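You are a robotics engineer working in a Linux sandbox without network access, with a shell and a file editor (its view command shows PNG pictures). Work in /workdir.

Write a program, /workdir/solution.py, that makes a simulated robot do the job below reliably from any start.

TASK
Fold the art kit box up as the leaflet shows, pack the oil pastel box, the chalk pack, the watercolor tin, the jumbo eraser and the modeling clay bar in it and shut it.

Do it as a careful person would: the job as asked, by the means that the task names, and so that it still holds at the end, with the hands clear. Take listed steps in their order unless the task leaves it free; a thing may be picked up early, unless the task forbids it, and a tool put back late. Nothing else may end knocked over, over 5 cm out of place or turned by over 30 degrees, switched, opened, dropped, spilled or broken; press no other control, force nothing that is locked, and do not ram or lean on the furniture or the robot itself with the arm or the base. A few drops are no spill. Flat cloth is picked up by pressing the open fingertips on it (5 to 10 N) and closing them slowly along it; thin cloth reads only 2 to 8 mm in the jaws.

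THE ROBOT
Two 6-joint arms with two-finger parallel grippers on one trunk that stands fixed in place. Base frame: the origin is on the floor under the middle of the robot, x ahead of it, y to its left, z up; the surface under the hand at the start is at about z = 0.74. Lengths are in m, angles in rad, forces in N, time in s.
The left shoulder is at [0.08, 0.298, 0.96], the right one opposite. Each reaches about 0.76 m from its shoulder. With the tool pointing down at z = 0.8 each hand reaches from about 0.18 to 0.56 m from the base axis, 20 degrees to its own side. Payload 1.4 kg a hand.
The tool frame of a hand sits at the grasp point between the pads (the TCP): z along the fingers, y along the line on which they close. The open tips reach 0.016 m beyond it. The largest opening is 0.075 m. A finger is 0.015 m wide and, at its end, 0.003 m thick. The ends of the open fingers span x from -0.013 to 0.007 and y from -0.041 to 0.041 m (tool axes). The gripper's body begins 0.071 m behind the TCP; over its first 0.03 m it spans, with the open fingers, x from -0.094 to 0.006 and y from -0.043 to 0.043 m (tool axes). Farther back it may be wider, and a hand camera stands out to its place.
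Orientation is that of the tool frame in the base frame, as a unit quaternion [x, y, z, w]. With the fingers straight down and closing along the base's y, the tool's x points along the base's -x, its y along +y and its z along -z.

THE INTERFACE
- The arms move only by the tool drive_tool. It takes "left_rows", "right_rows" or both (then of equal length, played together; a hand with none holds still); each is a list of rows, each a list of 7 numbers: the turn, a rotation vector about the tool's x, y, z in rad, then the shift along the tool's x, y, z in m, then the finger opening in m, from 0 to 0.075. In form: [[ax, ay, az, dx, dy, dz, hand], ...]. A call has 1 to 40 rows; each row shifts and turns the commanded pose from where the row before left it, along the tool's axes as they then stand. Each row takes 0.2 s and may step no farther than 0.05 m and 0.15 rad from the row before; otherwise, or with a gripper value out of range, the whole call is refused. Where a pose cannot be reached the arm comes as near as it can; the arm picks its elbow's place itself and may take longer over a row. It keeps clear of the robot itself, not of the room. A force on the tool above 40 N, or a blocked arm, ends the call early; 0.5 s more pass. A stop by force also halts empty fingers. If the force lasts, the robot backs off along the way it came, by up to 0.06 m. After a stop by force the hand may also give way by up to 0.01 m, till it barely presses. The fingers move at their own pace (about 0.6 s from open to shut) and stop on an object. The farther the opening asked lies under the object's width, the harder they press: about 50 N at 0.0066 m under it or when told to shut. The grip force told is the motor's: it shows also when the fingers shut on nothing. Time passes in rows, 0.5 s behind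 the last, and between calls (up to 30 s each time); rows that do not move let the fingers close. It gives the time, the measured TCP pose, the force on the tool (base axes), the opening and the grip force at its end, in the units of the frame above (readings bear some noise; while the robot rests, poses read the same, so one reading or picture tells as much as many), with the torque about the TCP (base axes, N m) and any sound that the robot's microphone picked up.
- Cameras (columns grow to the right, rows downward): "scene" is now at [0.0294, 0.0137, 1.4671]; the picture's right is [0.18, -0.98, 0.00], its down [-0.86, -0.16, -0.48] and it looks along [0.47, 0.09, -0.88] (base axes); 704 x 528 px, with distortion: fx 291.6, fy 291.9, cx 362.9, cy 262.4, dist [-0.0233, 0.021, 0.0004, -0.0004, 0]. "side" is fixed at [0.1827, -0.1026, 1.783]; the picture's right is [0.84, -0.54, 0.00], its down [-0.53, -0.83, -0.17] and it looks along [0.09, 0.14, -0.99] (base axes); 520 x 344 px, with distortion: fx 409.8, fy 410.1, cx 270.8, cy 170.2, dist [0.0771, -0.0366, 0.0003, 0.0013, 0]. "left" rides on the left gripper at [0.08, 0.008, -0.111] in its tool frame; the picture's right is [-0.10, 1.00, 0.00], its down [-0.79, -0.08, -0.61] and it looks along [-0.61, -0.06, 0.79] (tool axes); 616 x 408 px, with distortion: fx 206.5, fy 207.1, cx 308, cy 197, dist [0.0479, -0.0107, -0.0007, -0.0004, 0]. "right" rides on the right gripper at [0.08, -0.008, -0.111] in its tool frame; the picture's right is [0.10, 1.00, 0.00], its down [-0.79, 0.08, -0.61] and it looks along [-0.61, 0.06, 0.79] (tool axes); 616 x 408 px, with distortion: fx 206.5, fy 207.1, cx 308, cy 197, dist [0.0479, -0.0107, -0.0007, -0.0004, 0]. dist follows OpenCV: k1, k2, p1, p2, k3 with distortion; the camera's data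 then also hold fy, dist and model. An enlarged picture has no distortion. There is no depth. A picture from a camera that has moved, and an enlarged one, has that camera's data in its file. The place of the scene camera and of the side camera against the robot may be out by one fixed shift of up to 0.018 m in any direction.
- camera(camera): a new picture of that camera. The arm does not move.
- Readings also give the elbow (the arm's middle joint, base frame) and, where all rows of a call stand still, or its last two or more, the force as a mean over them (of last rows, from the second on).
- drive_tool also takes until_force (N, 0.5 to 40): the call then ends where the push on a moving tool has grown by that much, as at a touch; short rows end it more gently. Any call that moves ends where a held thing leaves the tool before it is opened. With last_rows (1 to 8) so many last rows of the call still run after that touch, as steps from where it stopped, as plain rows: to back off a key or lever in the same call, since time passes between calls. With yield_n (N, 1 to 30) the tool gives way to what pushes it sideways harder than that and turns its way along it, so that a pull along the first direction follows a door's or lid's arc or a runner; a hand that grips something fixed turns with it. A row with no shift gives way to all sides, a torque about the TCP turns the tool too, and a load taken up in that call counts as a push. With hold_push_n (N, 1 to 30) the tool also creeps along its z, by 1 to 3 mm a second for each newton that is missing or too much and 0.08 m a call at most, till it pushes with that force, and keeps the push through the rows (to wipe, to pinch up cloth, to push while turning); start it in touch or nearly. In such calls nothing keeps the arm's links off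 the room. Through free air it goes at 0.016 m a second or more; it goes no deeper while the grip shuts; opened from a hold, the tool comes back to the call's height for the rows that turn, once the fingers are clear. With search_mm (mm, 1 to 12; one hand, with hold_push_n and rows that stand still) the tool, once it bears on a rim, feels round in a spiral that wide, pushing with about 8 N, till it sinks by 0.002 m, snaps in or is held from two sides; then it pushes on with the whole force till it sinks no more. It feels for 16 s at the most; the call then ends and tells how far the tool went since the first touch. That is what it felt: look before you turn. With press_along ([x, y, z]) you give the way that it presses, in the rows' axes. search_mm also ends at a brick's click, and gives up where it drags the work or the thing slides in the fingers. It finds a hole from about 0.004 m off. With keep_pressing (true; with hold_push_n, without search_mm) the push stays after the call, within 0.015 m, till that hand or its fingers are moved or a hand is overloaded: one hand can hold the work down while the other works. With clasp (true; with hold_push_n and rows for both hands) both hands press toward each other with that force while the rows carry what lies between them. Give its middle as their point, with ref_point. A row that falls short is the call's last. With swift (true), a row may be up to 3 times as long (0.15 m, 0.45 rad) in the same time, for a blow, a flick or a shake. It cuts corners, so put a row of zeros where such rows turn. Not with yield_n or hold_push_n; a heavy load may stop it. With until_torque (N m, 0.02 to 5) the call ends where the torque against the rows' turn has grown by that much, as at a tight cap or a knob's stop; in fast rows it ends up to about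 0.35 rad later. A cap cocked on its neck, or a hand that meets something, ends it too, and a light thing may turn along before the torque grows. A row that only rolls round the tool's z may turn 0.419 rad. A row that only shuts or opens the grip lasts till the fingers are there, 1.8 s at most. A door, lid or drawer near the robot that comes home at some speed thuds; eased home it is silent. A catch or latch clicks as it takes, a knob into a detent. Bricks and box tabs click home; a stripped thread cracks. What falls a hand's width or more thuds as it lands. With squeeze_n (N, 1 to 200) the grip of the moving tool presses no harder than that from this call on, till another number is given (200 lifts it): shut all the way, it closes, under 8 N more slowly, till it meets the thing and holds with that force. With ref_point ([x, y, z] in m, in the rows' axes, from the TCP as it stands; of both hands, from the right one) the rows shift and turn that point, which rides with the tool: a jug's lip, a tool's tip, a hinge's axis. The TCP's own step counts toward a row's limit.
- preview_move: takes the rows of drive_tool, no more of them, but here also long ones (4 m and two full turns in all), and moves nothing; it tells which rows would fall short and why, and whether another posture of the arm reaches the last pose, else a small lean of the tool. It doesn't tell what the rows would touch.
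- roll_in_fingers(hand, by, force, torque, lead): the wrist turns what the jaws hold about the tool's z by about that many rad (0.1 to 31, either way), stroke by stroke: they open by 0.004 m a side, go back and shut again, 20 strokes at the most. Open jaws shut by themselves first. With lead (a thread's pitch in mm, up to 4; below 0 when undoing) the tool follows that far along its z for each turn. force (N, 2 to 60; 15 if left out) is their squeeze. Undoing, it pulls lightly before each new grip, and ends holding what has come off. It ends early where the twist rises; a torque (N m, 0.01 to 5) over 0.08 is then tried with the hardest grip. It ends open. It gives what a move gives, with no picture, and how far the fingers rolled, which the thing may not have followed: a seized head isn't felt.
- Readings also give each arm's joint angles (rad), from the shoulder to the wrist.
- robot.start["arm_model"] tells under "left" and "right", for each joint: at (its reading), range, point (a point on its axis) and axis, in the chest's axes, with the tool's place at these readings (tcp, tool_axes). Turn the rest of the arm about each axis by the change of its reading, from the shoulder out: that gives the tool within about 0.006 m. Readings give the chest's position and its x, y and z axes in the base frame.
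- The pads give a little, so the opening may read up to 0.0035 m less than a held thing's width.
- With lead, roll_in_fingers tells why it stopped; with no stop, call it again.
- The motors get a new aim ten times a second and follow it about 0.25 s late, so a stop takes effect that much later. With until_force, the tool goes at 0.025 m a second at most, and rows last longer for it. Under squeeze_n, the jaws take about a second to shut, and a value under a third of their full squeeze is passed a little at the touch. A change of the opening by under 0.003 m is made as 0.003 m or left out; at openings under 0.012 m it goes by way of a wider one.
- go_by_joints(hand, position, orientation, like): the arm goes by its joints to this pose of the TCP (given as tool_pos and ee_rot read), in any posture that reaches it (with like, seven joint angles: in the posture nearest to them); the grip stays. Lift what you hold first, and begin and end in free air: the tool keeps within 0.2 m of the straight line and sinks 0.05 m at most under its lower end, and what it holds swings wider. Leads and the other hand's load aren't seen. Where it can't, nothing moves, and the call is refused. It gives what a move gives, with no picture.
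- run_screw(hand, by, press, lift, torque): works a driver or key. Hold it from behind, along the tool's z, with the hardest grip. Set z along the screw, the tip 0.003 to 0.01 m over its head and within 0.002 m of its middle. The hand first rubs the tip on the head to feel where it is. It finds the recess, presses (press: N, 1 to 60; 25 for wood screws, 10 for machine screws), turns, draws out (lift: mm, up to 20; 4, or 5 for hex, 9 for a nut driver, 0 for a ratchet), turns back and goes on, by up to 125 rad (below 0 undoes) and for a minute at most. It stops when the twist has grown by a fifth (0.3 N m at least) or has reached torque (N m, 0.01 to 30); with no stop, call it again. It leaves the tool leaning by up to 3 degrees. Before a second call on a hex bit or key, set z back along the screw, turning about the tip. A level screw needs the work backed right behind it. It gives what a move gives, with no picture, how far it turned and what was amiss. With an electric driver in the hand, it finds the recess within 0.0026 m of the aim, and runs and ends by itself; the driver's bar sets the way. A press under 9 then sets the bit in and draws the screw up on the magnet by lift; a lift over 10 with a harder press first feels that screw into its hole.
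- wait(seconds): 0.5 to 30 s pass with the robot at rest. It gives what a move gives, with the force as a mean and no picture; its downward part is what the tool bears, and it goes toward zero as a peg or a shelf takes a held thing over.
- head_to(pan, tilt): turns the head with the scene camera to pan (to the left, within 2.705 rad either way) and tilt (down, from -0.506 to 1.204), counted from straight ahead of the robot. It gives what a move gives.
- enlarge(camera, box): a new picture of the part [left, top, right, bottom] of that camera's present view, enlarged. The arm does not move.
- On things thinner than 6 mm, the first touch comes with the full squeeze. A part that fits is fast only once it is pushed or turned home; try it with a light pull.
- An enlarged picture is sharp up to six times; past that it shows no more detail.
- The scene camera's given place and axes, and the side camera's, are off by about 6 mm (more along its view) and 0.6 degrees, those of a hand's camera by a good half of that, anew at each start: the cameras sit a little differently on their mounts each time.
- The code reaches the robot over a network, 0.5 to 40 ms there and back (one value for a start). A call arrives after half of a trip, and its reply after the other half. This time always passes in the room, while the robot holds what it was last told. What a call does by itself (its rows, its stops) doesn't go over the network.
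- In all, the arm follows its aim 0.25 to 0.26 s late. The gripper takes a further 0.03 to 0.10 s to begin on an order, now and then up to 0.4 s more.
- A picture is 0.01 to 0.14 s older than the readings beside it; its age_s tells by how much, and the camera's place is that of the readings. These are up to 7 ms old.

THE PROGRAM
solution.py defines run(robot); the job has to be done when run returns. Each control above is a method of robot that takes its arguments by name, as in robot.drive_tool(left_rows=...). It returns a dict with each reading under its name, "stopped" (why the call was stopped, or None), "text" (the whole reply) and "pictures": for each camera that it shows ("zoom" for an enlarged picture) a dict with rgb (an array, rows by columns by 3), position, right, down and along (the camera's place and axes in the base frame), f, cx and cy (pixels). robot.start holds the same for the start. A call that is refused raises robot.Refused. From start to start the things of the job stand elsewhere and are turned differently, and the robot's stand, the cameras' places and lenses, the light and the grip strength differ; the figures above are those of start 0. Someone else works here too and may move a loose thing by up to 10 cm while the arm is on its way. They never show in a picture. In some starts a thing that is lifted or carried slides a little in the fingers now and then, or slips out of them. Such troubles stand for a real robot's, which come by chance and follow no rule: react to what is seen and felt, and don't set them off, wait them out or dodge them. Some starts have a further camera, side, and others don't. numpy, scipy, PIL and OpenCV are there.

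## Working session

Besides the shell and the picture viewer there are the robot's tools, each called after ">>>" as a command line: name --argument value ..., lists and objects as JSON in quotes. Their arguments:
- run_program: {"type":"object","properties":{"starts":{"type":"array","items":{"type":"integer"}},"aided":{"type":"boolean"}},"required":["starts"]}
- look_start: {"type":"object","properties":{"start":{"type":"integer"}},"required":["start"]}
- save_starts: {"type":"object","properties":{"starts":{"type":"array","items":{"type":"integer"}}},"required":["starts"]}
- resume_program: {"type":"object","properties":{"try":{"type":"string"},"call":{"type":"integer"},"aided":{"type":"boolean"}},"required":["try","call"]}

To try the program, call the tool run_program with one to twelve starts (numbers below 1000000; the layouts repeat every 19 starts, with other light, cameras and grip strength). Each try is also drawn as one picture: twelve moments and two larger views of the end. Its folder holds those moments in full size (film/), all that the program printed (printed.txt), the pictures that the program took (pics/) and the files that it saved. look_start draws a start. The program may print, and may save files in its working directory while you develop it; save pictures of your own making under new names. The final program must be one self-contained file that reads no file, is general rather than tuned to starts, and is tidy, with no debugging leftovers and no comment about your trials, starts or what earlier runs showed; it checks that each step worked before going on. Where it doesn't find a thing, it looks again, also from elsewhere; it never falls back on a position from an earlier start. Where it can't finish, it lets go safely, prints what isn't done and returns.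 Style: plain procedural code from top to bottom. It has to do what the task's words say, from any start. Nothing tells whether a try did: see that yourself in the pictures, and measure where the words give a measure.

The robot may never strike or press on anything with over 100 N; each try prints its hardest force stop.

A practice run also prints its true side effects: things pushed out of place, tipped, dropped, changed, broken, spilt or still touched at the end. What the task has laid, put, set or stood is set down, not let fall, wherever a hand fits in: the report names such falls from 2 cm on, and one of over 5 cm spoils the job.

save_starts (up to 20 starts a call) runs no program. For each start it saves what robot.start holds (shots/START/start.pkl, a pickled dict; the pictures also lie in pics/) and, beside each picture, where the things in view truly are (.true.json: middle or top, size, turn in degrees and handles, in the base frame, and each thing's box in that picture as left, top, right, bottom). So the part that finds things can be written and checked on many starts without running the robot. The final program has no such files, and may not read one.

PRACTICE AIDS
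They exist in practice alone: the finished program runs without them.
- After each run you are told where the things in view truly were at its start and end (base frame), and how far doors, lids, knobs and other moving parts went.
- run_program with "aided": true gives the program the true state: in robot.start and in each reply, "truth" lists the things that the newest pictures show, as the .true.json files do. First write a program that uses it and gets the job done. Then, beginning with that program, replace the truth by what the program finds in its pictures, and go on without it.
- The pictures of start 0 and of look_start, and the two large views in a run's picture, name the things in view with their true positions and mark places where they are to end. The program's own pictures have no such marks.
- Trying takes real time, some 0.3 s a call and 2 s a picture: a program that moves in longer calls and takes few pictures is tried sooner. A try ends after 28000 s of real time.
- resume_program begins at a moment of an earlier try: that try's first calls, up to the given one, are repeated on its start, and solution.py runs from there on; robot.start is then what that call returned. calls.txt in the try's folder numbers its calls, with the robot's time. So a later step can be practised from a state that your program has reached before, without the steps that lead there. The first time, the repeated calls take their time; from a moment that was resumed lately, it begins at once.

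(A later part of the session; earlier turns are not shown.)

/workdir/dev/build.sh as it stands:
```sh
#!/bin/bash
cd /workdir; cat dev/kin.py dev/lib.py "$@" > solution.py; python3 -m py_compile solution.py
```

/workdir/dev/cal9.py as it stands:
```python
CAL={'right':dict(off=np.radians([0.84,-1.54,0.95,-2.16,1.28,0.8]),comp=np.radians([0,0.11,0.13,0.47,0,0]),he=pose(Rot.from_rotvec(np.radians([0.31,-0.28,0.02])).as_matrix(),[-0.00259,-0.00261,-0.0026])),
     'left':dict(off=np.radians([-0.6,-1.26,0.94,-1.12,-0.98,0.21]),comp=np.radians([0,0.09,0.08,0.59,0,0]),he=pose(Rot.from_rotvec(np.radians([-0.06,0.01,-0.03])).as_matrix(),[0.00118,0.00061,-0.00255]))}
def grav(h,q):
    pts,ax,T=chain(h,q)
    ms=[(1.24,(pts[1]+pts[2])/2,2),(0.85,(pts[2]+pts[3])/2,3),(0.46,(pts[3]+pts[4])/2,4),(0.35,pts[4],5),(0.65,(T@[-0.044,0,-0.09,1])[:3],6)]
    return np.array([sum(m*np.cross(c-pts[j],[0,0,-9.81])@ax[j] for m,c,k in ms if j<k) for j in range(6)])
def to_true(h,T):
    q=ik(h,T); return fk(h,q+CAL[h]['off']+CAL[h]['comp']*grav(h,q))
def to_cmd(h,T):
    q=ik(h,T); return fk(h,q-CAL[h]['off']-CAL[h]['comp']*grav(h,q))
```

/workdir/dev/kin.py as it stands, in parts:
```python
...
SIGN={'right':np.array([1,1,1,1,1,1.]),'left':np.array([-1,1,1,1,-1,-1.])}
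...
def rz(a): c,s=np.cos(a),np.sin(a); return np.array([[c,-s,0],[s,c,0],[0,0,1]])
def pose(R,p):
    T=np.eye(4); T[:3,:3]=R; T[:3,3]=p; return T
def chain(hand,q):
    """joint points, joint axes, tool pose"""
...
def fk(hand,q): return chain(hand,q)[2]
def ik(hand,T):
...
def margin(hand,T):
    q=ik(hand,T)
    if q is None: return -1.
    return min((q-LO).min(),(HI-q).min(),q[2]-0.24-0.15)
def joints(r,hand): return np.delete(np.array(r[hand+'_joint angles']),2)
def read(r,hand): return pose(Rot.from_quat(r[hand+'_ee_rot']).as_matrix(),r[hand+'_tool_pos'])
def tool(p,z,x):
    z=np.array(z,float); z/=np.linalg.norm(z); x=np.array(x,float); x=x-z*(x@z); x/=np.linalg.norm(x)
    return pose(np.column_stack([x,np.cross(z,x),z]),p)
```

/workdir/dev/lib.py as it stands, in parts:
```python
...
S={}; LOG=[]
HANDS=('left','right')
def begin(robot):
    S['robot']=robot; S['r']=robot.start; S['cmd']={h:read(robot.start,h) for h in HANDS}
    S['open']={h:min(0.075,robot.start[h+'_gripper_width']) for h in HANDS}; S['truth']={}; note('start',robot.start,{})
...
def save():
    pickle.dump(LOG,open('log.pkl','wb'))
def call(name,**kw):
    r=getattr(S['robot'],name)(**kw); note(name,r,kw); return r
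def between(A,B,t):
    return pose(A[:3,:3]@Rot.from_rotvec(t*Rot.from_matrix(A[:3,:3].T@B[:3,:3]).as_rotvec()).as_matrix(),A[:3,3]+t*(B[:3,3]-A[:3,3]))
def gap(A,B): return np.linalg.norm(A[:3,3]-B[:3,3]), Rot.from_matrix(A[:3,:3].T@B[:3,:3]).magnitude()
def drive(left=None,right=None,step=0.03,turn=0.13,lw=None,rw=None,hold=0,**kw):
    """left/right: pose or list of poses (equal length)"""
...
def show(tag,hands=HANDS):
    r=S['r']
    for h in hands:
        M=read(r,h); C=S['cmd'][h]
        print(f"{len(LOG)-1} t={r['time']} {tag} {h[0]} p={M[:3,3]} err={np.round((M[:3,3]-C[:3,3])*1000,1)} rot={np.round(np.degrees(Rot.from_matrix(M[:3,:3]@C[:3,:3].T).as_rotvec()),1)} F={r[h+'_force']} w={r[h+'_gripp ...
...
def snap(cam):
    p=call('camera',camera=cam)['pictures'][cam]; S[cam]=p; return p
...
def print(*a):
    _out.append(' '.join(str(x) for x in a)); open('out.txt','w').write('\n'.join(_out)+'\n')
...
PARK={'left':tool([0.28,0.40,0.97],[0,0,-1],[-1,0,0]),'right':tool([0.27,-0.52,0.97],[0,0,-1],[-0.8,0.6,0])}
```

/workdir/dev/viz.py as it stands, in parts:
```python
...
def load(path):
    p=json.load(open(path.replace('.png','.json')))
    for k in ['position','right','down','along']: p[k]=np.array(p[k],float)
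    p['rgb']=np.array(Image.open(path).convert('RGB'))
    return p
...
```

>>> run_program --starts '[9]' --aided true

```text
start 9: the program ran to its end; ended at 19 s after 21 calls; force stops 0; side effects: art box is still touched; picture: runs/007_start9/film.png
truly, at the start (base frame, m): art kit box middle [0.394, -0.123, 0.741], turned 172.0 degrees; oil pastel box middle [0.494, 0.243, 0.754], turned -76.0 degrees; art kit box inside top [0.394, -0.125, 0.743], turned 172.0 degrees; chalk pack middle [0.416, 0.239, 0.755], turned -80.0 degrees; watercolor tin middle [0.347, 0.213, 0.753], turned -76.0 degrees; jumbo eraser middle [0.281, 0.212, 0.754], turned -80.0 degrees; modeling clay bar middle [0.227, 0.188, 0.755], turned -76.0 degrees; art kit box right side middle [0.257, -0.105, 0.741], turned to 0.0 degrees (shut 90.0, open 0.0); art kit box right front ear middle [0.273, 0.012, 0.741], turned to -0.0 degrees (shut 90.0, open 0.0); art kit box front wall middle [0.41, -0.006, 0.741], turned to -0.0 degrees (shut 90.0, open 0.0); art kit box wall top middle [0.414, 0.024, 0.741], turned to -0.0 degrees (shut 90.0, open 0.0); supplies mat middle [0.366, 0.223, 0.742], turned -78.0 degrees; art kit box right back ear middle [0.242, -0.221, 0.741], turned to 0.0 degrees (shut 90.0, open 0.0); art kit box inner wall middle [0.418, 0.053, 0.741], turned to -0.0 degrees (shut 90.0, open 0.0); art kit box back wall middle [0.378, -0.24, 0.741], turned to -0.0 degrees (shut 90.0, open 0.0); art kit box left front ear middle [0.546, -0.025, 0.741], turned to -0.0 degrees (shut 90.0, open 0.0)
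truly, at the end (base frame, m): art kit box middle [0.398, -0.13, 0.741], turned 171.0 degrees; oil pastel box middle [0.494, 0.243, 0.754], turned -76.0 degrees; art kit box inside top [0.398, -0.131, 0.743], turned 171.0 degrees; chalk pack middle [0.416, 0.239, 0.755], turned -80.0 degrees; watercolor tin middle [0.347, 0.213, 0.753], turned -76.0 degrees; jumbo eraser middle [0.281, 0.212, 0.754], turned -80.0 degrees; modeling clay bar middle [0.227, 0.188, 0.755], turned -76.0 degrees; art kit box front wall middle [0.416, -0.013, 0.742], turned to 0.0 degrees (shut 90.0, open 0.0); art kit box right side middle [0.261, -0.109, 0.742], turned to 0.0 degrees (shut 90.0, open 0.0); art kit box wall top middle [0.42, 0.017, 0.742], turned to 0.0 degrees (shut 90.0, open 0.0); art kit box left front ear middle [0.552, -0.034, 0.742], turned to 0.0 degrees (shut 90.0, open 0.0); art kit box inner wall middle [0.425, 0.046, 0.742], turned to -0.0 degrees (shut 90.0, open 0.0); art kit box right back ear middle [0.244, -0.225, 0.742], turned to 0.0 degrees (shut 90.0, open 0.0); art kit box left side middle [0.534, -0.15, 0.742], turned to 0.0 degrees (shut 90.0, open 0.0); art kit box right front ear middle [0.279, 0.007, 0.742], turned to 0.0 degrees (shut 90.0, open 0.0); art kit box back wall middle [0.38, -0.247, 0.742], turned to 0.0 degrees (shut 90.0, open 0.0)
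truly, parts that move: art kit box right side turns from 90 (shut) to 0 (open) degrees: 0 at the start, 0 to 0 on the way, 0 at the end; art kit box right front ear turns from 90 (shut) to 0 (open) degrees: -0 at the start, -0 to -0 on the way, 0 at the end; art kit box front wall turns from 90 (shut) to 0 (open) degrees: -0 at the start, -0 to -0 on the way, 0 at the end; art kit box wall top turns from 90 (shut) to 0 (open) degrees: -0 at the start, -0 to -0 on the way, 0 at the end; art kit box right back ear turns from 90 (shut) to 0 (open) degrees: 0 at the start, 0 to 0 on the way, 0 at the end; art kit box inner wall turns from 90 (shut) to 0 (open) degrees: -0 at the start, -0 to -0 on the way, -0 at the end; art kit box back wall turns from 90 (shut) to 0 (open) degrees: -0 at the start, -0 to -0 on the way, 0 at the end; art kit box left front ear turns from 90 (shut) to 0 (open) degrees: -0 at the start, -0 to -0 on the way, 0 at the end
```

```bash
cd /workdir; R=$(ls -dt runs/* | head -1); echo $R; cat $R/out.txt
```

```text
runs/007_start9
   ! None ["right hand out of reach, approached as far as the arm can: row 16 (row 16: the arm would meet the robot's body; short by 0.008 m and 0.035 rad)"]
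6 down | l [50.5 64.2  4.5] cmd [ 40.  70. -10.] F [-6.  4.  6.] | r [-173.3  -38.1    8. ] cmd [-174.  -40.    8.] F [ 1. -1.  0.]
        [0.398, -0.129, 0.741] 171.0 0 {}
7 z | r [-173.2  -37.1    1.9] cmd [-174.  -40.    2.] F [1. 1. 0.]
        [0.398, -0.129, 0.741] 171.0 0 {}
8 z | r [-173.2  -37.2    1.7] cmd [-174.  -40.   -3.] F [-1. -2. 11.]
        [0.398, -0.129, 0.741] 171.0 0 {}
9 u | r [-172.   -37.8    1.7] cmd [-168.  -40.   -2.] F [-3.  1. 14.]
        [0.398, -0.129, 0.741] 171.0 0 {}
10 u | r [-171.5  -37.8    1.6] cmd [-163.  -40.   -2.] F [-6. -1. 11.]
        [0.398, -0.129, 0.741] 171.0 0 {}
11 u | r [-171.2  -37.9    1.5] cmd [-158.  -40.   -2.] F [-6. -3. 15.]
        [0.398, -0.129, 0.741] 171.0 0 {}
13 a5 | r [-171.2  -37.8    1.7] cmd [-158.  -40.    4.] F [-4.  1.  3.]
        [0.398, -0.129, 0.741] 171.0 0 {}
14 a10 | r [-166.5  -41.3    2.1] cmd [-157.  -40.    8.] F [-0.  3. -3.]
        [0.398, -0.129, 0.741] 171.0 0 {}
15 a15 | r [-164.4  -42.     5.5] cmd [-157.  -40.   11.] F [-2. -0. -2.]
        [0.398, -0.129, 0.741] 171.0 0 {}
16 a20 | r [-163.3  -42.4    8.9] cmd [-156.  -40.   15.] F [-1.  1. -3.]
        [0.398, -0.13, 0.741] 171.0 0 {}
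17 a30 | r [-159.3  -41.6   16.3] cmd [-152.  -40.   22.] F [-0.  0. -3.]
        [0.398, -0.13, 0.741] 171.0 0 {}
18 a40 | r [-154.9  -41.6   22. ] cmd [-148.  -40.   28.] F [-1.  2. -3.]
        [0.398, -0.13, 0.741] 171.0 0 {}
21 released | l [50.5 63.6  4.4] cmd [ 40.  70. -10.] F [-2.  3.  5.] | r [-178.9  -37.6   36. ] cmd [-180.  -40.   40.] F [ 4.  3. -2.]
        [0.398, -0.13, 0.741] 171.0 0 {}
```

```bash
cd /workdir; python3 - <<'E'
import sys; sys.path.insert(0,'/workdir/dev')
from fitcam import *
np.set_printoptions(precision=2,suppress=True,linewidth=200)
for run in ['004_start9','004_start7','004_start2']:
  log=pickle.load(open(f'runs/{run}/log.pkl','rb'))
  for h in SIGN:
    D=[];Tq=[]
    for e in log:
        if e['name']!='drive_tool' or h+'_rows' not in e['kw']: continue
        r=e['r']; q=joints(r,h); pts,ax,T=chain(h,q); J=np.c_[np.cross(ax,T[:3,3]-pts),ax]
        Tq.append(-J@np.r_[r[h+'_force'],r[h+'_moment']]); D.append(ik(h,e['cmd'][h])-q)
    D=np.array(D);Tq=np.array(Tq)
    print(run,h,'kp',[round(np.polyfit(D[:,j],Tq[:,j],1)[0],1) for j in range(6)],'corr',[round(np.corrcoef(D[:,j],Tq[:,j])[0,1],2) for j in range(6)],'rms tau',Tq.std(0),'rms dq deg',np.degrees(D.std(0)), np.degrees(D.mean(0)))
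log=pickle.load(open(f'runs/007_start9/log.pkl','rb'))
for i,e in enumerate(log):
    if e['name']!='drive_tool' or i<5: continue
    for h in (['left','right'] if i<7 else ['right']):
        r=e['r']; q=joints(r,h); pts,ax,T=chain(h,q); J=np.c_[np.cross(ax,T[:3,3]-pts),ax]
        print(i,h,-J@np.r_[r[h+'_force'],r[h+'_moment']],np.degrees(ik(h,e['cmd'][h])-q))
print(log[5]['r']['text'])
E
```

```text
004_start9 right kp [np.float64(79.3), np.float64(-38.4), np.float64(112.2), np.float64(-71.2), np.float64(-6.6), np.float64(0.7)] corr [np.float64(0.77), np.float64(-0.91), np.float64(0.87), np.float64(-0.49), np.float64(-0.27), np.float64(0.03)] rms tau [0.53 0.58 1.7  1.21 0.18 0.2 ] rms dq deg [0.29 0.78 0.75 0.47 0.43 0.42] [ 0.06  0.02 -0.1   0.05  0.12  0.12]
004_start9 left kp [np.float64(7.8), np.float64(-41.8), np.float64(86.3), np.float64(-15.1), np.float64(4.2), np.float64(0.7)] corr [np.float64(0.09), np.float64(-0.75), np.float64(0.61), np.float64(-0.1), np.float64(0.24), np.float64(0.03)] rms tau [0.48 0.81 1.8  1.43 0.17 0.21] rms dq deg [0.3  0.84 0.73 0.56 0.55 0.46] [ 0.02 -0.02 -0.22  0.01 -0.14 -0.14]
004_start7 right kp [np.float64(75.2), np.float64(-38.9), np.float64(118.7), np.float64(-23.0), np.float64(-9.8), np.float64(12.4)] corr [np.float64(0.81), np.float64(-0.89), np.float64(0.81), np.float64(-0.14), np.float64(-0.4), np.float64(0.53)] rms tau [0.5  0.54 1.54 1.09 0.2  0.2 ] rms dq deg [0.31 0.71 0.6  0.39 0.48 0.5 ] [-0.    0.26 -0.3   0.29  0.01 -0.14]
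004_start7 left kp [np.float64(-36.5), np.float64(-23.3), np.float64(170.8), np.float64(-80.7), np.float64(3.5), np.float64(-11.4)] corr [np.float64(-0.27), np.float64(-0.51), np.float64(0.9), np.float64(-0.51), np.float64(0.16), np.float64(-0.41)] rms tau [0.5  0.62 1.53 1.26 0.16 0.17] rms dq deg [0.21 0.77 0.46 0.45 0.44 0.35] [ 0.09 -0.25  0.17 -0.14  0.07 -0.08]
004_start2 right kp [np.float64(40.7), np.float64(-34.3), np.float64(144.2), np.float64(-82.5), np.float64(-3.3), np.float64(3.1)] corr [np.float64(0.5), np.float64(-0.54), np.float64(0.82), np.float64(-0.42), np.float64(-0.22), np.float64(0.15)] rms tau [0.42 0.64 1.66 1.15 0.13 0.17] rms dq deg [0.29 0.58 0.54 0.34 0.49 0.48] [ 0.11  0.42 -0.34  0.06  0.2  -0.04]
004_start2 left kp [np.float64(51.6), np.float64(-38.1), np.float64(94.0), np.float64(-124.1), np.float64(-3.1), np.float64(-6.6)] corr [np.float64(0.47), np.float64(-0.77), np.float64(0.77), np.float64(-0.68), np.float64(-0.17), np.float64(-0.23)] rms tau [0.59 0.89 1.87 1.49 0.15 0.21] rms dq deg [0.3  1.03 0.88 0.47 0.47 0.41] [-0.02  0.2  -0.32  0.15 -0.07 -0.01]
5 left [-0.05 -0.78 -1.97 -1.32  0.05 -0.28] [ 1.46  6.08 -6.85 -0.25 -2.9  -4.63]
5 right [ 0.09  0.01 -0.35 -0.4  -0.08 -0.03] [ 7.53  5.04 -0.6  -5.31 -0.06 -2.28]
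6 left [ 0.05  1.35 -1.09 -1.12  0.26 -0.29] [ 0.26  0.75  1.41  0.1   0.65 -0.34]
6 right [ 0.43 -0.05 -0.17 -0.11 -0.23 -0.05] [-0.18 -0.1   0.11  0.4  -0.07 -0.19]
7 right [ 0.07  0.3   0.58  0.26 -0.05 -0.02] [-0.18 -0.34  0.35  0.18 -0.07 -0.3 ]
8 right [ 0.04  1.68  0.51 -0.45  0.04 -0.09] [-0.18  0.97  0.61 -1.33 -0.07 -0.19]
9 right [-0.56  2.57  1.32 -0.19  0.44 -0.2 ] [-0.71  1.06 -0.07 -0.9   0.37 -0.71]
10 right [-0.81  1.33 -0.56 -1.02  0.68 -0.36] [-0.9   1.16 -0.23 -1.38  1.2  -1.  ]
11 right [-0.73  1.79 -0.82 -1.46  0.63 -0.36] [-1.06  1.26 -0.35 -1.73  1.98 -1.38]
13 right [-0.76  0.36 -0.22 -0.3   0.65 -0.24] [-0.99 -0.13 -0.65 -0.05  2.09 -1.26]
14 right [-0.44 -0.16  0.57  0.53  0.44 -0.07] [-0.69 -1.03 -0.84  0.88  0.98 -0.32]
15 right [-0.2  -0.71 -0.95 -0.35  0.18 -0.11] [-0.5  -0.94 -0.92  1.01  0.72 -0.08]
16 right [-0.26 -0.52 -0.21  0.14  0.2  -0.01] [-0.54 -1.01 -0.95  0.84  0.68 -0.01]
17 right [-0.06 -0.49 -0.32  0.06  0.09 -0.01] [-0.51 -0.93 -0.77  0.78  0.56 -0.03]
18 right [-0.4  -0.51 -0.29  0.08  0.33 -0.1 ] [-0.62 -1.09 -0.77  0.84  0.41 -0.08]
20 right [ 0.35  0.4   1.65  1.15 -0.26  0.26] [ 0.33 -1.2  -0.03  1.35  0.83  0.94]
time: 7.7
left_tool_pos: [0.4334, -0.0217, 0.8263]
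left_ee_rot: [0.696, 0.642, -0.181, 0.266]
left_force: [-4.4, 3.5, 0.1]
left_moment: [0.04, 0.06, 0.06]
left_gripper_width: 0.0
left_grasp_force: 39.2
left_joint angles: [0.628, 0.653, 0.0, 1.656, 0.34, 1.121, -0.908]
left_elbow: [0.2059, 0.1939, 1.17]
right_tool_pos: [0.2168, -0.1722, 0.8306]
right_ee_rot: [-0.587, 0.801, 0.089, 0.08]
right_force: [-0.9, -1.3, 1.3]
right_moment: [-0.03, 0.02, 0.0]
right_gripper_width: 0.0
right_grasp_force: 43.2
right_joint angles: [0.658, -0.101, 0.0, 2.536, 0.539, 1.396, -0.59]
right_elbow: [0.0551, -0.304, 1.2231]
right hand out of reach, approached as far as the arm can: row 16 (row 16: the arm would meet the robot's body; short by 0.008 m and 0.035 rad)
left joints allow a turn about the tool's z of: [1.047, -2.967]
right joints allow a turn about the tool's z of: [2.967, -1.396]
chest position: [0.0001, 0.0, 0.96]
chest axes: [[1.0, 0.0, 0.0], [0.0, 1.0, 0.0], [0.0, 0.0, 1.0]]
head pan, tilt: [-0.201, 1.098]
```

```bash
cd /workdir; cat > dev/e4.py <<'E'
def run(robot):
    begin(robot); t0=time.time()
    drive(PARK['left'],tool([0.38,-0.2,0.86],[0,0,-1],[-1,0,0]),step=0.045)
    h='right'; q0=ik(h,S['cmd'][h])
    for d in [0.5,1,2,3,4,3.5,3,2,1,0,-2,-4,0]:
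        q=q0+np.radians(d)*np.array([1,1,-1,1,1,1]); drive(right=fk(h,q),step=0.006); print(d,np.round(np.degrees(q-joints(S['r'],h)),2),S['r']['right_force'],S['r']['right_moment'])
    print('real',time.time()-t0); t0=time.time()
    def pv(h,T):
        D=np.linalg.inv(S['cmd'][h])@T
        r=call('preview_move',**{h+'_rows':[[*map(float,Rot.from_matrix(D[:3,:3]).as_rotvec()),*map(float,D[:3,3]),0.075]]}); return r
    r=pv('right',tool([0.15,-0.1,0.76],[0,0,-1],[0,-1,0])); print(r)
    r=pv('right',tool([0.3,0.3,0.9],[0,0,-1],[0,-1,0])); print(r['text'])
    r=pv('right',tool([0.3,-0.1,0.9],[0,0,-1],[0,-1,0])); print(r['text'])
    print('real',time.time()-t0); t0=time.time()
    for i in range(3): snap('right')
    print('real',time.time()-t0); t0=time.time()
    call('wait',seconds=10)
    print('real',time.time()-t0); t0=time.time()
    # what the command is after a short row
    drive(right=tool([0.16,-0.2,0.86],[0,0,-1],[-1,0,0]),step=0.02); show('short',['right'])
    A=read(S['r'],'right'); drive(right=A); show('still',['right'])
    T=tool([0.38,-0.2,0.86],[0,0,-1],[-1,0,0]); drive(right=T,step=0.02); show('back',['right']); print(np.round(np.degrees(ik(h,T)-joints(S['r'],h)),2))
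    save()
E
dev/build.sh dev/cal9.py dev/hl.py dev/e4.py
```

```text
(no output)
```

>>> run_program --starts '[9]'

```text
start 9: the program ran to its end; ended at 29 s after 24 calls; force stops 0; side effects: none; picture: runs/008_start9/film.png
truly, at the start (base frame, m): art kit box middle [0.394, -0.123, 0.741], turned 172.0 degrees; oil pastel box middle [0.494, 0.243, 0.754], turned -76.0 degrees; art kit box inside top [0.394, -0.125, 0.743], turned 172.0 degrees; chalk pack middle [0.416, 0.239, 0.755], turned -80.0 degrees; watercolor tin middle [0.347, 0.213, 0.753], turned -76.0 degrees; jumbo eraser middle [0.281, 0.212, 0.754], turned -80.0 degrees; modeling clay bar middle [0.227, 0.188, 0.755], turned -76.0 degrees; art kit box right side middle [0.257, -0.105, 0.741], turned to 0.0 degrees (shut 90.0, open 0.0); art kit box right front ear middle [0.273, 0.012, 0.741], turned to -0.0 degrees (shut 90.0, open 0.0); art kit box front wall middle [0.41, -0.006, 0.741], turned to -0.0 degrees (shut 90.0, open 0.0); art kit box wall top middle [0.414, 0.024, 0.741], turned to -0.0 degrees (shut 90.0, open 0.0); supplies mat middle [0.366, 0.223, 0.742], turned -78.0 degrees; art kit box right back ear middle [0.242, -0.221, 0.741], turned to 0.0 degrees (shut 90.0, open 0.0); art kit box inner wall middle [0.418, 0.053, 0.741], turned to -0.0 degrees (shut 90.0, open 0.0); art kit box back wall middle [0.378, -0.24, 0.741], turned to -0.0 degrees (shut 90.0, open 0.0); art kit box left front ear middle [0.546, -0.025, 0.741], turned to -0.0 degrees (shut 90.0, open 0.0)
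truly, at the end (base frame, m): art kit box middle [0.394, -0.123, 0.741], turned 172.0 degrees; oil pastel box middle [0.494, 0.243, 0.754], turned -76.0 degrees; art kit box inside top [0.394, -0.125, 0.743], turned 172.0 degrees; chalk pack middle [0.416, 0.239, 0.755], turned -80.0 degrees; watercolor tin middle [0.347, 0.213, 0.753], turned -76.0 degrees; jumbo eraser middle [0.281, 0.212, 0.754], turned -80.0 degrees; modeling clay bar middle [0.227, 0.188, 0.755], turned -76.0 degrees; art kit box back wall middle [0.378, -0.24, 0.741], turned to -0.0 degrees (shut 90.0, open 0.0); art kit box right back ear middle [0.242, -0.221, 0.741], turned to 0.0 degrees (shut 90.0, open 0.0); art kit box right side middle [0.257, -0.105, 0.741], turned to 0.0 degrees (shut 90.0, open 0.0); art kit box left back ear middle [0.515, -0.258, 0.741], turned to 0.0 degrees (shut 90.0, open 0.0); art kit box lid middle [0.363, -0.352, 0.741], turned to 0.0 degrees (shut 90.0, open 0.0); art kit box left side middle [0.531, -0.141, 0.741], turned to 0.0 degrees (shut 90.0, open 0.0); art kit box front wall middle [0.41, -0.006, 0.741], turned to -0.0 degrees (shut 90.0, open 0.0); art kit box right lid wing middle [0.236, -0.339, 0.741], turned to 0.0 degrees (shut 90.0, open 0.0); art kit box left lid wing middle [0.49, -0.373, 0.741], turned to 0.0 degrees (shut 90.0, open 0.0)
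truly, parts that move: art kit box right side turns from 90 (shut) to 0 (open) degrees: 0 at the start, 0 to 0 on the way, 0 at the end; art kit box right front ear turns from 90 (shut) to 0 (open) degrees: -0 at the start, -0 to -0 on the way, -0 at the end; art kit box front wall turns from 90 (shut) to 0 (open) degrees: -0 at the start, -0 to -0 on the way, -0 at the end; art kit box wall top turns from 90 (shut) to 0 (open) degrees: -0 at the start, -0 to -0 on the way, -0 at the end; art kit box right back ear turns from 90 (shut) to 0 (open) degrees: 0 at the start, 0 to 0 on the way, 0 at the end; art kit box inner wall turns from 90 (shut) to 0 (open) degrees: -0 at the start, -0 to -0 on the way, -0 at the end; art kit box back wall turns from 90 (shut) to 0 (open) degrees: -0 at the start, -0 to -0 on the way, -0 at the end; art kit box left front ear turns from 90 (shut) to 0 (open) degrees: -0 at the start, -0 to -0 on the way, -0 at the end
```

```bash
cd /workdir; R=$(ls -dt runs/* | head -1); echo $R; cat $R/out.txt
```

```text
runs/008_start9
0.5 [-0.07  0.51 -0.42  0.16 -0.03 -0.07] [-3.8, -0.8, -0.3] [-0.03, -0.02, -0.03]
1 [ 0.38  0.61 -0.46  0.26  0.42  0.26] [-3.8, -1.3, -0.2] [0.02, -0.01, 0.07]
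2 [ 0.17  0.58 -0.54  0.34  0.38  0.17] [-5.3, -2.0, 0.3] [0.0, -0.08, 0.02]
3 [ 0.26  0.72 -0.63  0.42  0.58  0.37] [-6.7, -2.6, -0.3] [0.02, -0.05, 0.02]
4 [ 0.34  0.8  -0.65  0.45  0.61  0.34] [-4.0, -2.1, -0.6] [0.01, -0.01, 0.05]
3.5 [-0.05  0.3  -0.15 -0.05  0.11 -0.05] [-1.0, -0.1, -0.5] [0.01, 0.02, -0.02]
3 [-0.32 -0.2   0.35 -0.44 -0.11 -0.32] [0.6, 0.3, -0.2] [-0.01, 0.04, -0.03]
2 [-0.34 -1.09  0.66 -0.58 -0.3  -0.46] [4.0, 1.7, 0.6] [-0.06, 0.04, -0.05]
1 [-0.25 -0.83  0.29 -0.03 -0.21 -0.43] [6.4, 2.8, 0.1] [-0.03, 0.0, -0.07]
0 [-0.34 -1.02  0.54 -0.57 -0.53 -0.74] [6.6, 2.7, -0.6] [-0.04, 0.01, -0.05]
-2 [-0.22 -0.62  0.25 -0.45 -0.29 -0.45] [4.1, 0.8, -0.9] [-0.05, 0.02, -0.03]
-4 [-0.44 -0.78  0.36 -0.33 -0.52 -0.44] [1.3, 1.2, 0.6] [-0.05, 0.02, -0.07]
0 [ 0.35  0.92 -1.06  0.75  0.5   0.46] [-3.3, -0.3, -0.8] [0.05, -0.03, 0.06]
real 16.8544340133667
{'stopped': None, 'text': "right hand would fall short: row 1 (row 1: the arm would meet the robot's body; short by 0.086 m and 0.506 rad; no clear posture reaches the last pose from here)", 'right hand would fall short': "row 1 (row 1: the arm would meet the robot's body; short by 0.086 m and 0.506 rad; no clear posture reaches the last pose from here)", 'pictures': {}}
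right hand would fall short: row 1 (row 1: joint 4 at its end (1 is at the shoulder); short by 0.229 m and 0.698 rad; no clear posture reaches the last pose from here)
every row is in reach
real 0.6536314487457275
real 2.707857847213745
real 12.037988901138306
   ! None ["right hand out of reach, approached as far as the arm can: row 12 (row 12: the arm would meet the robot's body; short by 0.013 m and 0.0 rad)"]
22 t=25.2 short r p=[ 0.1749 -0.1978  0.8601] err=[0. 0. 0.] rot=[0. 0. 0.] F=[2.7, -0.1, 0.1] w=0.0751
23 t=25.9 still r p=[ 0.1748 -0.1978  0.8601] err=[-0.1  0.   0. ] rot=[0. 0. 0.] F=[2.9, 1.0, 0.0] w=0.0751
24 t=28.6 back r p=[ 0.3752 -0.2002  0.8607] err=[-4.8 -0.2  0.7] rot=[-0.5 -0.2 -0.3] F=[-6.4, -0.5, -0.2] w=0.0751
[-0.34  1.21 -1.52  0.57 -0.53 -0.62]
```

```bash
cd /workdir; python3 - <<'E'
import sys; sys.path.insert(0,'/workdir/dev')
from fitcam import *
np.set_printoptions(precision=2,suppress=True,linewidth=200)
D=[]
for run in ['004_start9','004_start7','004_start2','008_start9','003_start9','007_start9']:
  log=pickle.load(open(f'runs/{run}/log.pkl','rb'))
  for h in SIGN:
    for e in log:
        if e['name']!='drive_tool' or h+'_rows' not in e['kw'] or 'out of reach' in e['r']['text']: continue
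        r=e['r']; q=joints(r,h); pts,ax,T=chain(h,q); J=np.c_[np.cross(ax,T[:3,3]-pts),ax].T
        D.append((J,ik(h,e['cmd'][h])-q,np.r_[r[h+'_force'],r[h+'_moment']]))
def res(x):
    o=[]
    for J,dq,w in D:
        Ws=np.diag([1,1,1,x[7],x[7],x[7]]); Js=Ws@J
        p=-Ws@np.linalg.solve(Js@Js.T+x[6]**2*np.eye(6),Js@(x[:6]*dq)); p[3:]*=x[8]
        o.append((p-w)/[.6,.6,.6,.03,.03,.03])
    return np.array(o)
for x0 in ([80,80,80,20,10,10,0.05,1,1],[80,80,80,20,10,10,0.05,0.1,1]):
  s=least_squares(lambda x:res(x).ravel(),x0,loss='soft_l1'); print(s.x,res(s.x).std(0),np.array([d[2] for d in D]).std(0)/[.6,.6,.6,.03,.03,.03])
E
```

```text
[ 23.76  51.81  56.26   4.29  64.3   27.88   0.08 152.94   0.04] [3.98 3.63 2.86 1.49 1.45 1.59] [7.16 5.88 4.04 1.81 1.62 1.88]
[  23.76   51.81   56.26    4.29   64.29   27.87    0.08 -210.19    0.04] [3.98 3.63 2.86 1.49 1.45 1.59] [7.16 5.88 4.04 1.81 1.62 1.88]
```

```bash
cd /workdir
cat > dev/hl.py <<'E'
B=pose(rz(np.radians(-7.7)),[0.394,-0.123,0.740])
TIP=np.array([0.001,0,0.016])
U,V,Z=np.eye(3)
LAG=np.radians([0.32,0.8,0.55,0.45,0.45,0.42]); KP=np.array([80,80,80,25,15,15.])
def tip(p,z=-Z,x=-U,y=0.0):
    """pose (box frame, mm) of the tool whose fingertip point is at p"""
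    T=tool(np.array(p,float)/1000,z,x); T[:3,3]-=T[:3,:3]@(TIP+[0,y/1000,0]); return T
def true_now(h): return np.linalg.inv(B)@to_true(h,read(S['r'],h))
def sync(h):
    S.setdefault('des',{})[h]=true_now(h); S.setdefault('slip',{})[h]=np.zeros(6); S.setdefault('push',{})[h]=np.zeros(3)
def go(left=None,right=None,step=0.03,turn=0.125,lf=None,rf=None,**kw):
    paths={h:(p if isinstance(p,list) else [p]) for h,p in (('left',left),('right',right)) if p is not None}
    for h in paths:
        if h not in S.get('des',{}): sync(h)
    n=max(len(p) for p in paths.values()); seq={h:[] for h in paths}; cur={h:S['des'][h] for h in paths}
    for i in range(n):
        tgt={h:p[min(i,len(p)-1)] for h,p in paths.items()}
        k=max(1,max(int(np.ceil(max(gap(cur[h],tgt[h])[0]/step,gap(cur[h],tgt[h])[1]/turn))) for h in paths))
        for h in paths: seq[h]+=[between(cur[h],tgt[h],j/k) for j in range(1,k+1)]
        cur=tgt
    a={}
    for h in paths:
        f1={'left':lf,'right':rf}[h]; f0=S['push'][h]; f1=f0 if f1 is None else np.array(f1,float); S['push'][h]=f1
        q0=ik(h,B@S['des'][h]); a[h]=[]
        for i,T in enumerate(seq[h]):
            if margin(h,B@T)<0.03: print('   margin',len(LOG),h,ik(h,B@T),T[:3,3])
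            q=ik(h,B@T); S['slip'][h]=np.clip(S['slip'][h]+(q-q0)/0.002,-1,1); q0=q
            pts,ax,M=chain(h,q); f=B[:3,:3]@(f0+(f1-f0)*min(1,(i+1)/min(3,len(seq[h]))))
            dq=np.cross(ax,(M@[*TIP,1])[:3]-pts)@f/KP
            a[h].append(fk(h,q-CAL[h]['off']-CAL[h]['comp']*grav(h,q)+LAG*S['slip'][h]+dq))
        S['des'][h]=seq[h][-1]
    r=drive(**a,step=0.0495,turn=0.149,**kw)
    if r['stopped'] or 'out of reach' in r['text']:
        for h in paths: sync(h)
    return r
def where(h): return (true_now(h)@[*TIP,1])[:3]*1000
def st(tag,hands=HANDS):
    r=S['r']; s=f"{len(LOG)-1} {tag}"
    for h in hands:
        c=(S['des'][h]@[*TIP,1])[:3]*1000
        s+=f" | {h[0]} {np.round(where(h),1)} des {np.round(c)} F {np.round(B[:3,:3].T@r[h+'_force'])}"
    T={t['name'].replace('art kit box ',''):t for t in LOG[-1]['r'].get('truth') or []}; b=T.get('art kit box')
    if b: s+=f" box {np.round((np.linalg.inv(B)@[*b['centre'],1])[:3]*1000)} {b['yaw']} {b['tilt']}"
    print(s,' '.join(f"{''.join(w[0] for w in n.split())}={t['now']:.0f}" for n,t in T.items() if abs(t.get('now',0))>0.5))
def W(p): return (B@[*(np.array(p)/1000),1])[:3]
def dirv(a,d,up=Z): a=np.radians(a); return np.cos(a)*np.array(d,float)+np.sin(a)*np.array(up,float)
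E
cat > dev/e3.py <<'E'
def run(robot):
    begin(robot)
    call('head_to',pan=-0.2,tilt=1.1)
    L=lambda z: tip([40,70,z],z=dirv(50,[0.2,-1,0],-Z),x=V)
    R=lambda p: tip(p,z=dirv(75,V,-Z),x=-V)
    go(L(150),R([-120,-120,120]),lw=0,rw=0); snap('side')
    go(L(20),R([-150,-40,40]));
    go(L(5),R([-171,-40,6]),step=0.015); st('down')
    go(L(3),R([-171,-40,0.5]),lf=[0,0,-8],rf=[0,0,-1.5],step=0.002); st('down')
    for u in [-168,-166]: go(right=R([u,-40,0.5])); st('u',['right'])
    go(right=R([-166,-40,0.5]),rf=[5,0,-1]); st('push',['right'])
    snap('right')
    for a in [5,10,15,20,30,40]:
        go(right=R(np.array([-111.2-2,-40,0])+53*dirv(a,-U)),step=0.004,rf=5*dirv(-a,U)); st(f'a{a}',['right'])
    snap('right')
    go(right=R([-180,-40,40]),rf=[0,0,0]); snap('right'); st('released')
    save()
E
dev/build.sh dev/cal9.py dev/hl.py dev/e3.py; python3 dev/mock.py 9
```

```text
mock ok 19 calls 16 s
```

>>> run_program --starts '[9]' --aided true

```text
start 9: the program ran to its end; ended at 17 s after 19 calls; force stops 0; side effects: art box is still touched; picture: runs/009_start9/film.png
truly, at the start (base frame, m): art kit box middle [0.394, -0.123, 0.741], turned 172.0 degrees; oil pastel box middle [0.494, 0.243, 0.754], turned -76.0 degrees; art kit box inside top [0.394, -0.125, 0.743], turned 172.0 degrees; chalk pack middle [0.416, 0.239, 0.755], turned -80.0 degrees; watercolor tin middle [0.347, 0.213, 0.753], turned -76.0 degrees; jumbo eraser middle [0.281, 0.212, 0.754], turned -80.0 degrees; modeling clay bar middle [0.227, 0.188, 0.755], turned -76.0 degrees; art kit box right side middle [0.257, -0.105, 0.741], turned to 0.0 degrees (shut 90.0, open 0.0); art kit box right front ear middle [0.273, 0.012, 0.741],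 turned to -0.0 degrees (shut 90.0, open 0.0); art kit box front wall middle [0.41, -0.006, 0.741], turned to -0.0 degrees (shut 90.0, open 0.0); art kit box wall top middle [0.414, 0.024, 0.741], turned to -0.0 degrees (shut 90.0, open 0.0); supplies mat middle [0.366, 0.223, 0.742], turned -78.0 degrees; art kit box right back ear middle [0.242, -0.221, 0.741], turned to 0.0 degrees (shut 90.0, open 0.0); art kit box inner wall middle [0.418, 0.053, 0.741], turned to -0.0 degrees (shut 90.0, open 0.0); art kit box back wall middle [0.378, -0.24, 0.741], turned to -0.0 degrees (shut 90.0, open 0.0); art kit box left front ear middle [0.546, -0.025, 0.741], turned to -0.0 degrees (shut 90.0, open 0.0)
truly, at the end (base frame, m): art kit box middle [0.396, -0.124, 0.741], turned 173.0 degrees; oil pastel box middle [0.494, 0.243, 0.754], turned -76.0 degrees; art kit box inside top [0.396, -0.126, 0.743], turned 173.0 degrees; chalk pack middle [0.416, 0.239, 0.755], turned -80.0 degrees; watercolor tin middle [0.347, 0.213, 0.753], turned -76.0 degrees; jumbo eraser middle [0.281, 0.212, 0.754], turned -80.0 degrees; modeling clay bar middle [0.227, 0.188, 0.755], turned -76.0 degrees; art kit box front wall middle [0.411, -0.007, 0.741], turned to 0.0 degrees (shut 90.0, open 0.0); art kit box wall top middle [0.415, 0.023, 0.742], turned to -0.0 degrees (shut 90.0, open 0.0); art kit box right side middle [0.259, -0.106, 0.742], turned to 1.3 degrees (shut 90.0, open 0.0); art kit box right back ear middle [0.245, -0.223, 0.742], turned to 0.0 degrees (shut 90.0, open 0.0); art kit box inner wall middle [0.419, 0.052, 0.742], turned to -0.0 degrees (shut 90.0, open 0.0); art kit box left front ear middle [0.548, -0.025, 0.742], turned to 0.0 degrees (shut 90.0,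 open 0.0); art kit box left side middle [0.533, -0.142, 0.741], turned to 0.0 degrees (shut 90.0, open 0.0); art kit box right front ear middle [0.275, 0.01, 0.742], turned to 0.0 degrees (shut 90.0, open 0.0); art kit box back wall middle [0.381, -0.241, 0.741], turned to 0.0 degrees (shut 90.0, open 0.0)
truly, parts that move: art kit box right side turns from 90 (shut) to 0 (open) degrees: 0 at the start, 0 to 1.4 on the way, 1.3 at the end; art kit box right front ear turns from 90 (shut) to 0 (open) degrees: -0 at the start, -0 to -0 on the way, 0 at the end; art kit box front wall turns from 90 (shut) to 0 (open) degrees: -0 at the start, -0 to -0 on the way, 0 at the end; art kit box wall top turns from 90 (shut) to 0 (open) degrees: -0 at the start, -0 to -0 on the way, -0 at the end; art kit box right back ear turns from 90 (shut) to 0 (open) degrees: 0 at the start, 0 to 0 on the way, 0 at the end; art kit box inner wall turns from 90 (shut) to 0 (open) degrees: -0 at the start, -0 to -0 on the way, -0 at the end; art kit box back wall turns from 90 (shut) to 0 (open) degrees: -0 at the start, -0 to -0 on the way, 0 at the end; art kit box left front ear turns from 90 (shut) to 0 (open) degrees: -0 at the start, -0 to -0 on the way, 0 at the end
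```

```bash
cd /workdir; R=$(ls -dt runs/* | head -1); echo $R; cat $R/out.txt
```

```text
runs/009_start9
5 down | l [38.3 69.5  5.2] des [40. 70.  5.] F [-0.  1.  2.] | r [-172.6  -42.     5.1] des [-171.  -40.    6.] F [ 1. -1.  2.] box [-0.  0.  1.] 172.0 0 
6 down | l [37.1 69.7  2.8] des [40. 70.  3.] F [-4.  2. 12.] | r [-173.4  -43.1    1.5] des [-171.  -40.    1.] F [ 1. -1. 10.] box [-0.  0.  1.] 172.0 0 
7 u | r [-172.5  -43.6    1.4] des [-168.  -40.    1.] F [-4. -0.  5.] box [-0.  0.  1.] 172.0 0 
8 u | r [-172.4  -43.6    1.4] des [-166.  -40.    1.] F [-4. -2.  8.] box [-0.  0.  1.] 172.0 0 
9 push | r [-163.5  -42.5    2.1] des [-166.  -40.    1.] F [-6. -1.  4.] box [ 2. -1.  1.] 173.0 0 
11 a5 | r [-162.5  -42.5    5.7] des [-166.  -40.    5.] F [-2. -0. -3.] box [ 2. -1.  1.] 173.0 0 rs=1
12 a10 | r [-150.7  -34.5   14.4] des [-165.  -40.    9.] F [-1.  1. -2.] box [ 2. -1.  1.] 173.0 0 rs=1
13 a15 | r [-147.7  -33.4   18.8] des [-164.  -40.   14.] F [-1. -1. -2.] box [ 2. -1.  1.] 173.0 0 rs=1
14 a20 | r [-146.5  -33.6   22.7] des [-163.  -40.   18.] F [-1.  1. -3.] box [ 2. -1.  1.] 173.0 0 rs=1
15 a30 | r [-144.4  -36.5   30.4] des [-159.  -40.   26.] F [-1.  2. -2.] box [ 2. -1.  1.] 173.0 0 rs=1
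16 a40 | r [-141.7  -38.7   36. ] des [-154.  -40.   34.] F [-0.  1. -2.] box [ 2. -1.  1.] 173.0 0 rs=1
19 released | l [38.  68.5  2.6] des [40. 70.  3.] F [-2.  2. 11.] | r [-177.2  -42.6   40.3] des [-180.  -40.   40.] F [4. 1. 1.] box [ 2. -1.  1.] 173.0 0 rs=1
```

```bash
cd /workdir; cat > dev/e3.py <<'E'
def run(robot):
    begin(robot)
    call('head_to',pan=-0.2,tilt=1.1)
    L=lambda z: tip([0,70,z],z=dirv(50,[0.2,-1,0],-Z),x=V)
    R=lambda p: tip(p,z=dirv(83,U,-Z),x=-V,y=-37.5)
    print(R([0,0,0]))
    R=lambda p: tip(p,z=dirv(83,U,-Z),x=-V,y=37.5)
    go(L(150),R([-140,-120,120]),lw=0,rw=0.075); snap('side')
    go(L(20),R([-160,-40,40]));
    go(L(5),R([-169,-40,6]),step=0.015); st('down')
    go(L(3),R([-168,-40,1]),lf=[0,0,-10],step=0.002); st('down')
    go(right=R([-164,-40,0.5]),rf=[8,0,0]); st('push',['right'])
    snap('right')
    for a in [3,6,10,15,20,30]:
        go(right=R(np.array([-111.2,-40,0])+53*dirv(a,-U)),step=0.004,rf=8*dirv(-a,U)); st(f'a{a}',['right'])
    snap('right')
    go(right=R([-175,-40,30]),rf=[0,0,0]); snap('right'); st('released')
    # lid flap by a leaning finger
    R=lambda p: tip(p,z=dirv(45,V,-Z),x=-U,y=-37.5)
    go(right=[tip([-100,-150,120],x=-V),R([-30,-375,60])]); go(right=R([-30,-368,6])); snap('side'); snap('right');st('flap',['right'])
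    go(right=R([-30,-367,2]),step=0.002); st('down',['right'])
    go(right=R([-30,-362,1.5]),rf=[0,8,0]); st('push',['right'])
    for a in [3,6,10,15,20,30]:
        go(right=R(np.array([-30,-317.5,1.5])+44.5*dirv(a,-V)),step=0.004,rf=8*dirv(-a,V)); st(f'a{a}',['right'])
    snap('right')
    go(right=R([-30,-385,25]),rf=[0,0,0]); snap('right'); st('released')
    save()
E
dev/build.sh dev/cal9.py dev/hl.py dev/e3.py; python3 dev/mock.py 9; head -4 /tmp/mock/out.txt
```

```text
mock ok 32 calls 26 s
[[-0.     -0.9925  0.1219 -0.0392]
 [-1.      0.      0.      0.001 ]
 [ 0.     -0.1219 -0.9925  0.0113]
 [ 0.      0.      0.      1.    ]]
```

>>> run_program --starts '[9]' --aided true

```text
start 9: the program ran to its end; ended at 28 s after 32 calls; force stops 0; side effects: art box is still touched; picture: runs/010_start9/film.png
truly, at the start (base frame, m): art kit box middle [0.394, -0.123, 0.741], turned 172.0 degrees; oil pastel box middle [0.494, 0.243, 0.754], turned -76.0 degrees; art kit box inside top [0.394, -0.125, 0.743], turned 172.0 degrees; chalk pack middle [0.416, 0.239, 0.755], turned -80.0 degrees; watercolor tin middle [0.347, 0.213, 0.753], turned -76.0 degrees; jumbo eraser middle [0.281, 0.212, 0.754], turned -80.0 degrees; modeling clay bar middle [0.227, 0.188, 0.755], turned -76.0 degrees; art kit box right side middle [0.257, -0.105, 0.741], turned to 0.0 degrees (shut 90.0, open 0.0); art kit box right front ear middle [0.273, 0.012, 0.741], turned to -0.0 degrees (shut 90.0, open 0.0); art kit box front wall middle [0.41, -0.006, 0.741], turned to -0.0 degrees (shut 90.0, open 0.0); art kit box wall top middle [0.414, 0.024, 0.741], turned to -0.0 degrees (shut 90.0, open 0.0); supplies mat middle [0.366, 0.223, 0.742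], turned -78.0 degrees; art kit box right back ear middle [0.242, -0.221, 0.741], turned to 0.0 degrees (shut 90.0, open 0.0); art kit box inner wall middle [0.418, 0.053, 0.741], turned to -0.0 degrees (shut 90.0, open 0.0); art kit box back wall middle [0.378, -0.24, 0.741], turned to -0.0 degrees (shut 90.0, open 0.0); art kit box left front ear middle [0.546, -0.025, 0.741], turned to -0.0 degrees (shut 90.0, open 0.0)
truly, at the end (base frame, m): art kit box middle [0.4, -0.125, 0.741], turned 174.0 degrees; oil pastel box middle [0.494, 0.243, 0.754], turned -76.0 degrees; art kit box inside top [0.4, -0.126, 0.743], turned 174.0 degrees; chalk pack middle [0.416, 0.239, 0.755], turned -80.0 degrees; watercolor tin middle [0.347, 0.213, 0.753], turned -76.0 degrees; jumbo eraser middle [0.281, 0.212, 0.754], turned -80.0 degrees; modeling clay bar middle [0.227, 0.188, 0.755], turned -76.0 degrees; art kit box front wall middle [0.413, -0.007, 0.742], turned to 0.0 degrees (shut 90.0, open 0.0); art kit box wall top middle [0.416, 0.023, 0.742], turned to -0.0 degrees (shut 90.0, open 0.0); art kit box lid flap middle [0.363, -0.462, 0.742], turned to -0.0 degrees (shut 90.0, open 0.0); art kit box inner wall middle [0.419, 0.052, 0.742], turned to -0.0 degrees (shut 90.0, open 0.0); art kit box right front ear middle [0.276, 0.007, 0.742], turned to 0.0 degrees (shut 90.0, open 0.0); art kit box left front ear middle [0.55, -0.023, 0.742], turned to 0.2 degrees (shut 90.0, open 0.0); art kit box right side middle [0.263, -0.109, 0.742], turned to 0.1 degrees (shut 90.0, open 0.0); art kit box lid middle [0.375, -0.354, 0.742], turned to 0.0 degrees (shut 90.0, open 0.0); art kit box left side middle [0.537, -0.14, 0.742], turned to 0.0 degrees (shut 90.0, open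 0.0)
truly, parts that move: art kit box right side turns from 90 (shut) to 0 (open) degrees: 0 at the start, 0 to 0.1 on the way, 0.1 at the end; art kit box right front ear turns from 90 (shut) to 0 (open) degrees: -0 at the start, -0 to -0 on the way, 0 at the end; art kit box front wall turns from 90 (shut) to 0 (open) degrees: -0 at the start, -0 to -0 on the way, 0 at the end; art kit box wall top turns from 90 (shut) to 0 (open) degrees: -0 at the start, -0 to -0 on the way, -0 at the end; art kit box right back ear turns from 90 (shut) to 0 (open) degrees: 0 at the start, 0 to 0 on the way, 0 at the end; art kit box inner wall turns from 90 (shut) to 0 (open) degrees: -0 at the start, -0 to -0 on the way, -0 at the end; art kit box back wall turns from 90 (shut) to 0 (open) degrees: -0 at the start, -0 to -0 on the way, 0 at the end; art kit box left front ear turns from 90 (shut) to 0 (open) degrees: -0 at the start, -0 to 0.2 on the way, 0.2 at the end
```

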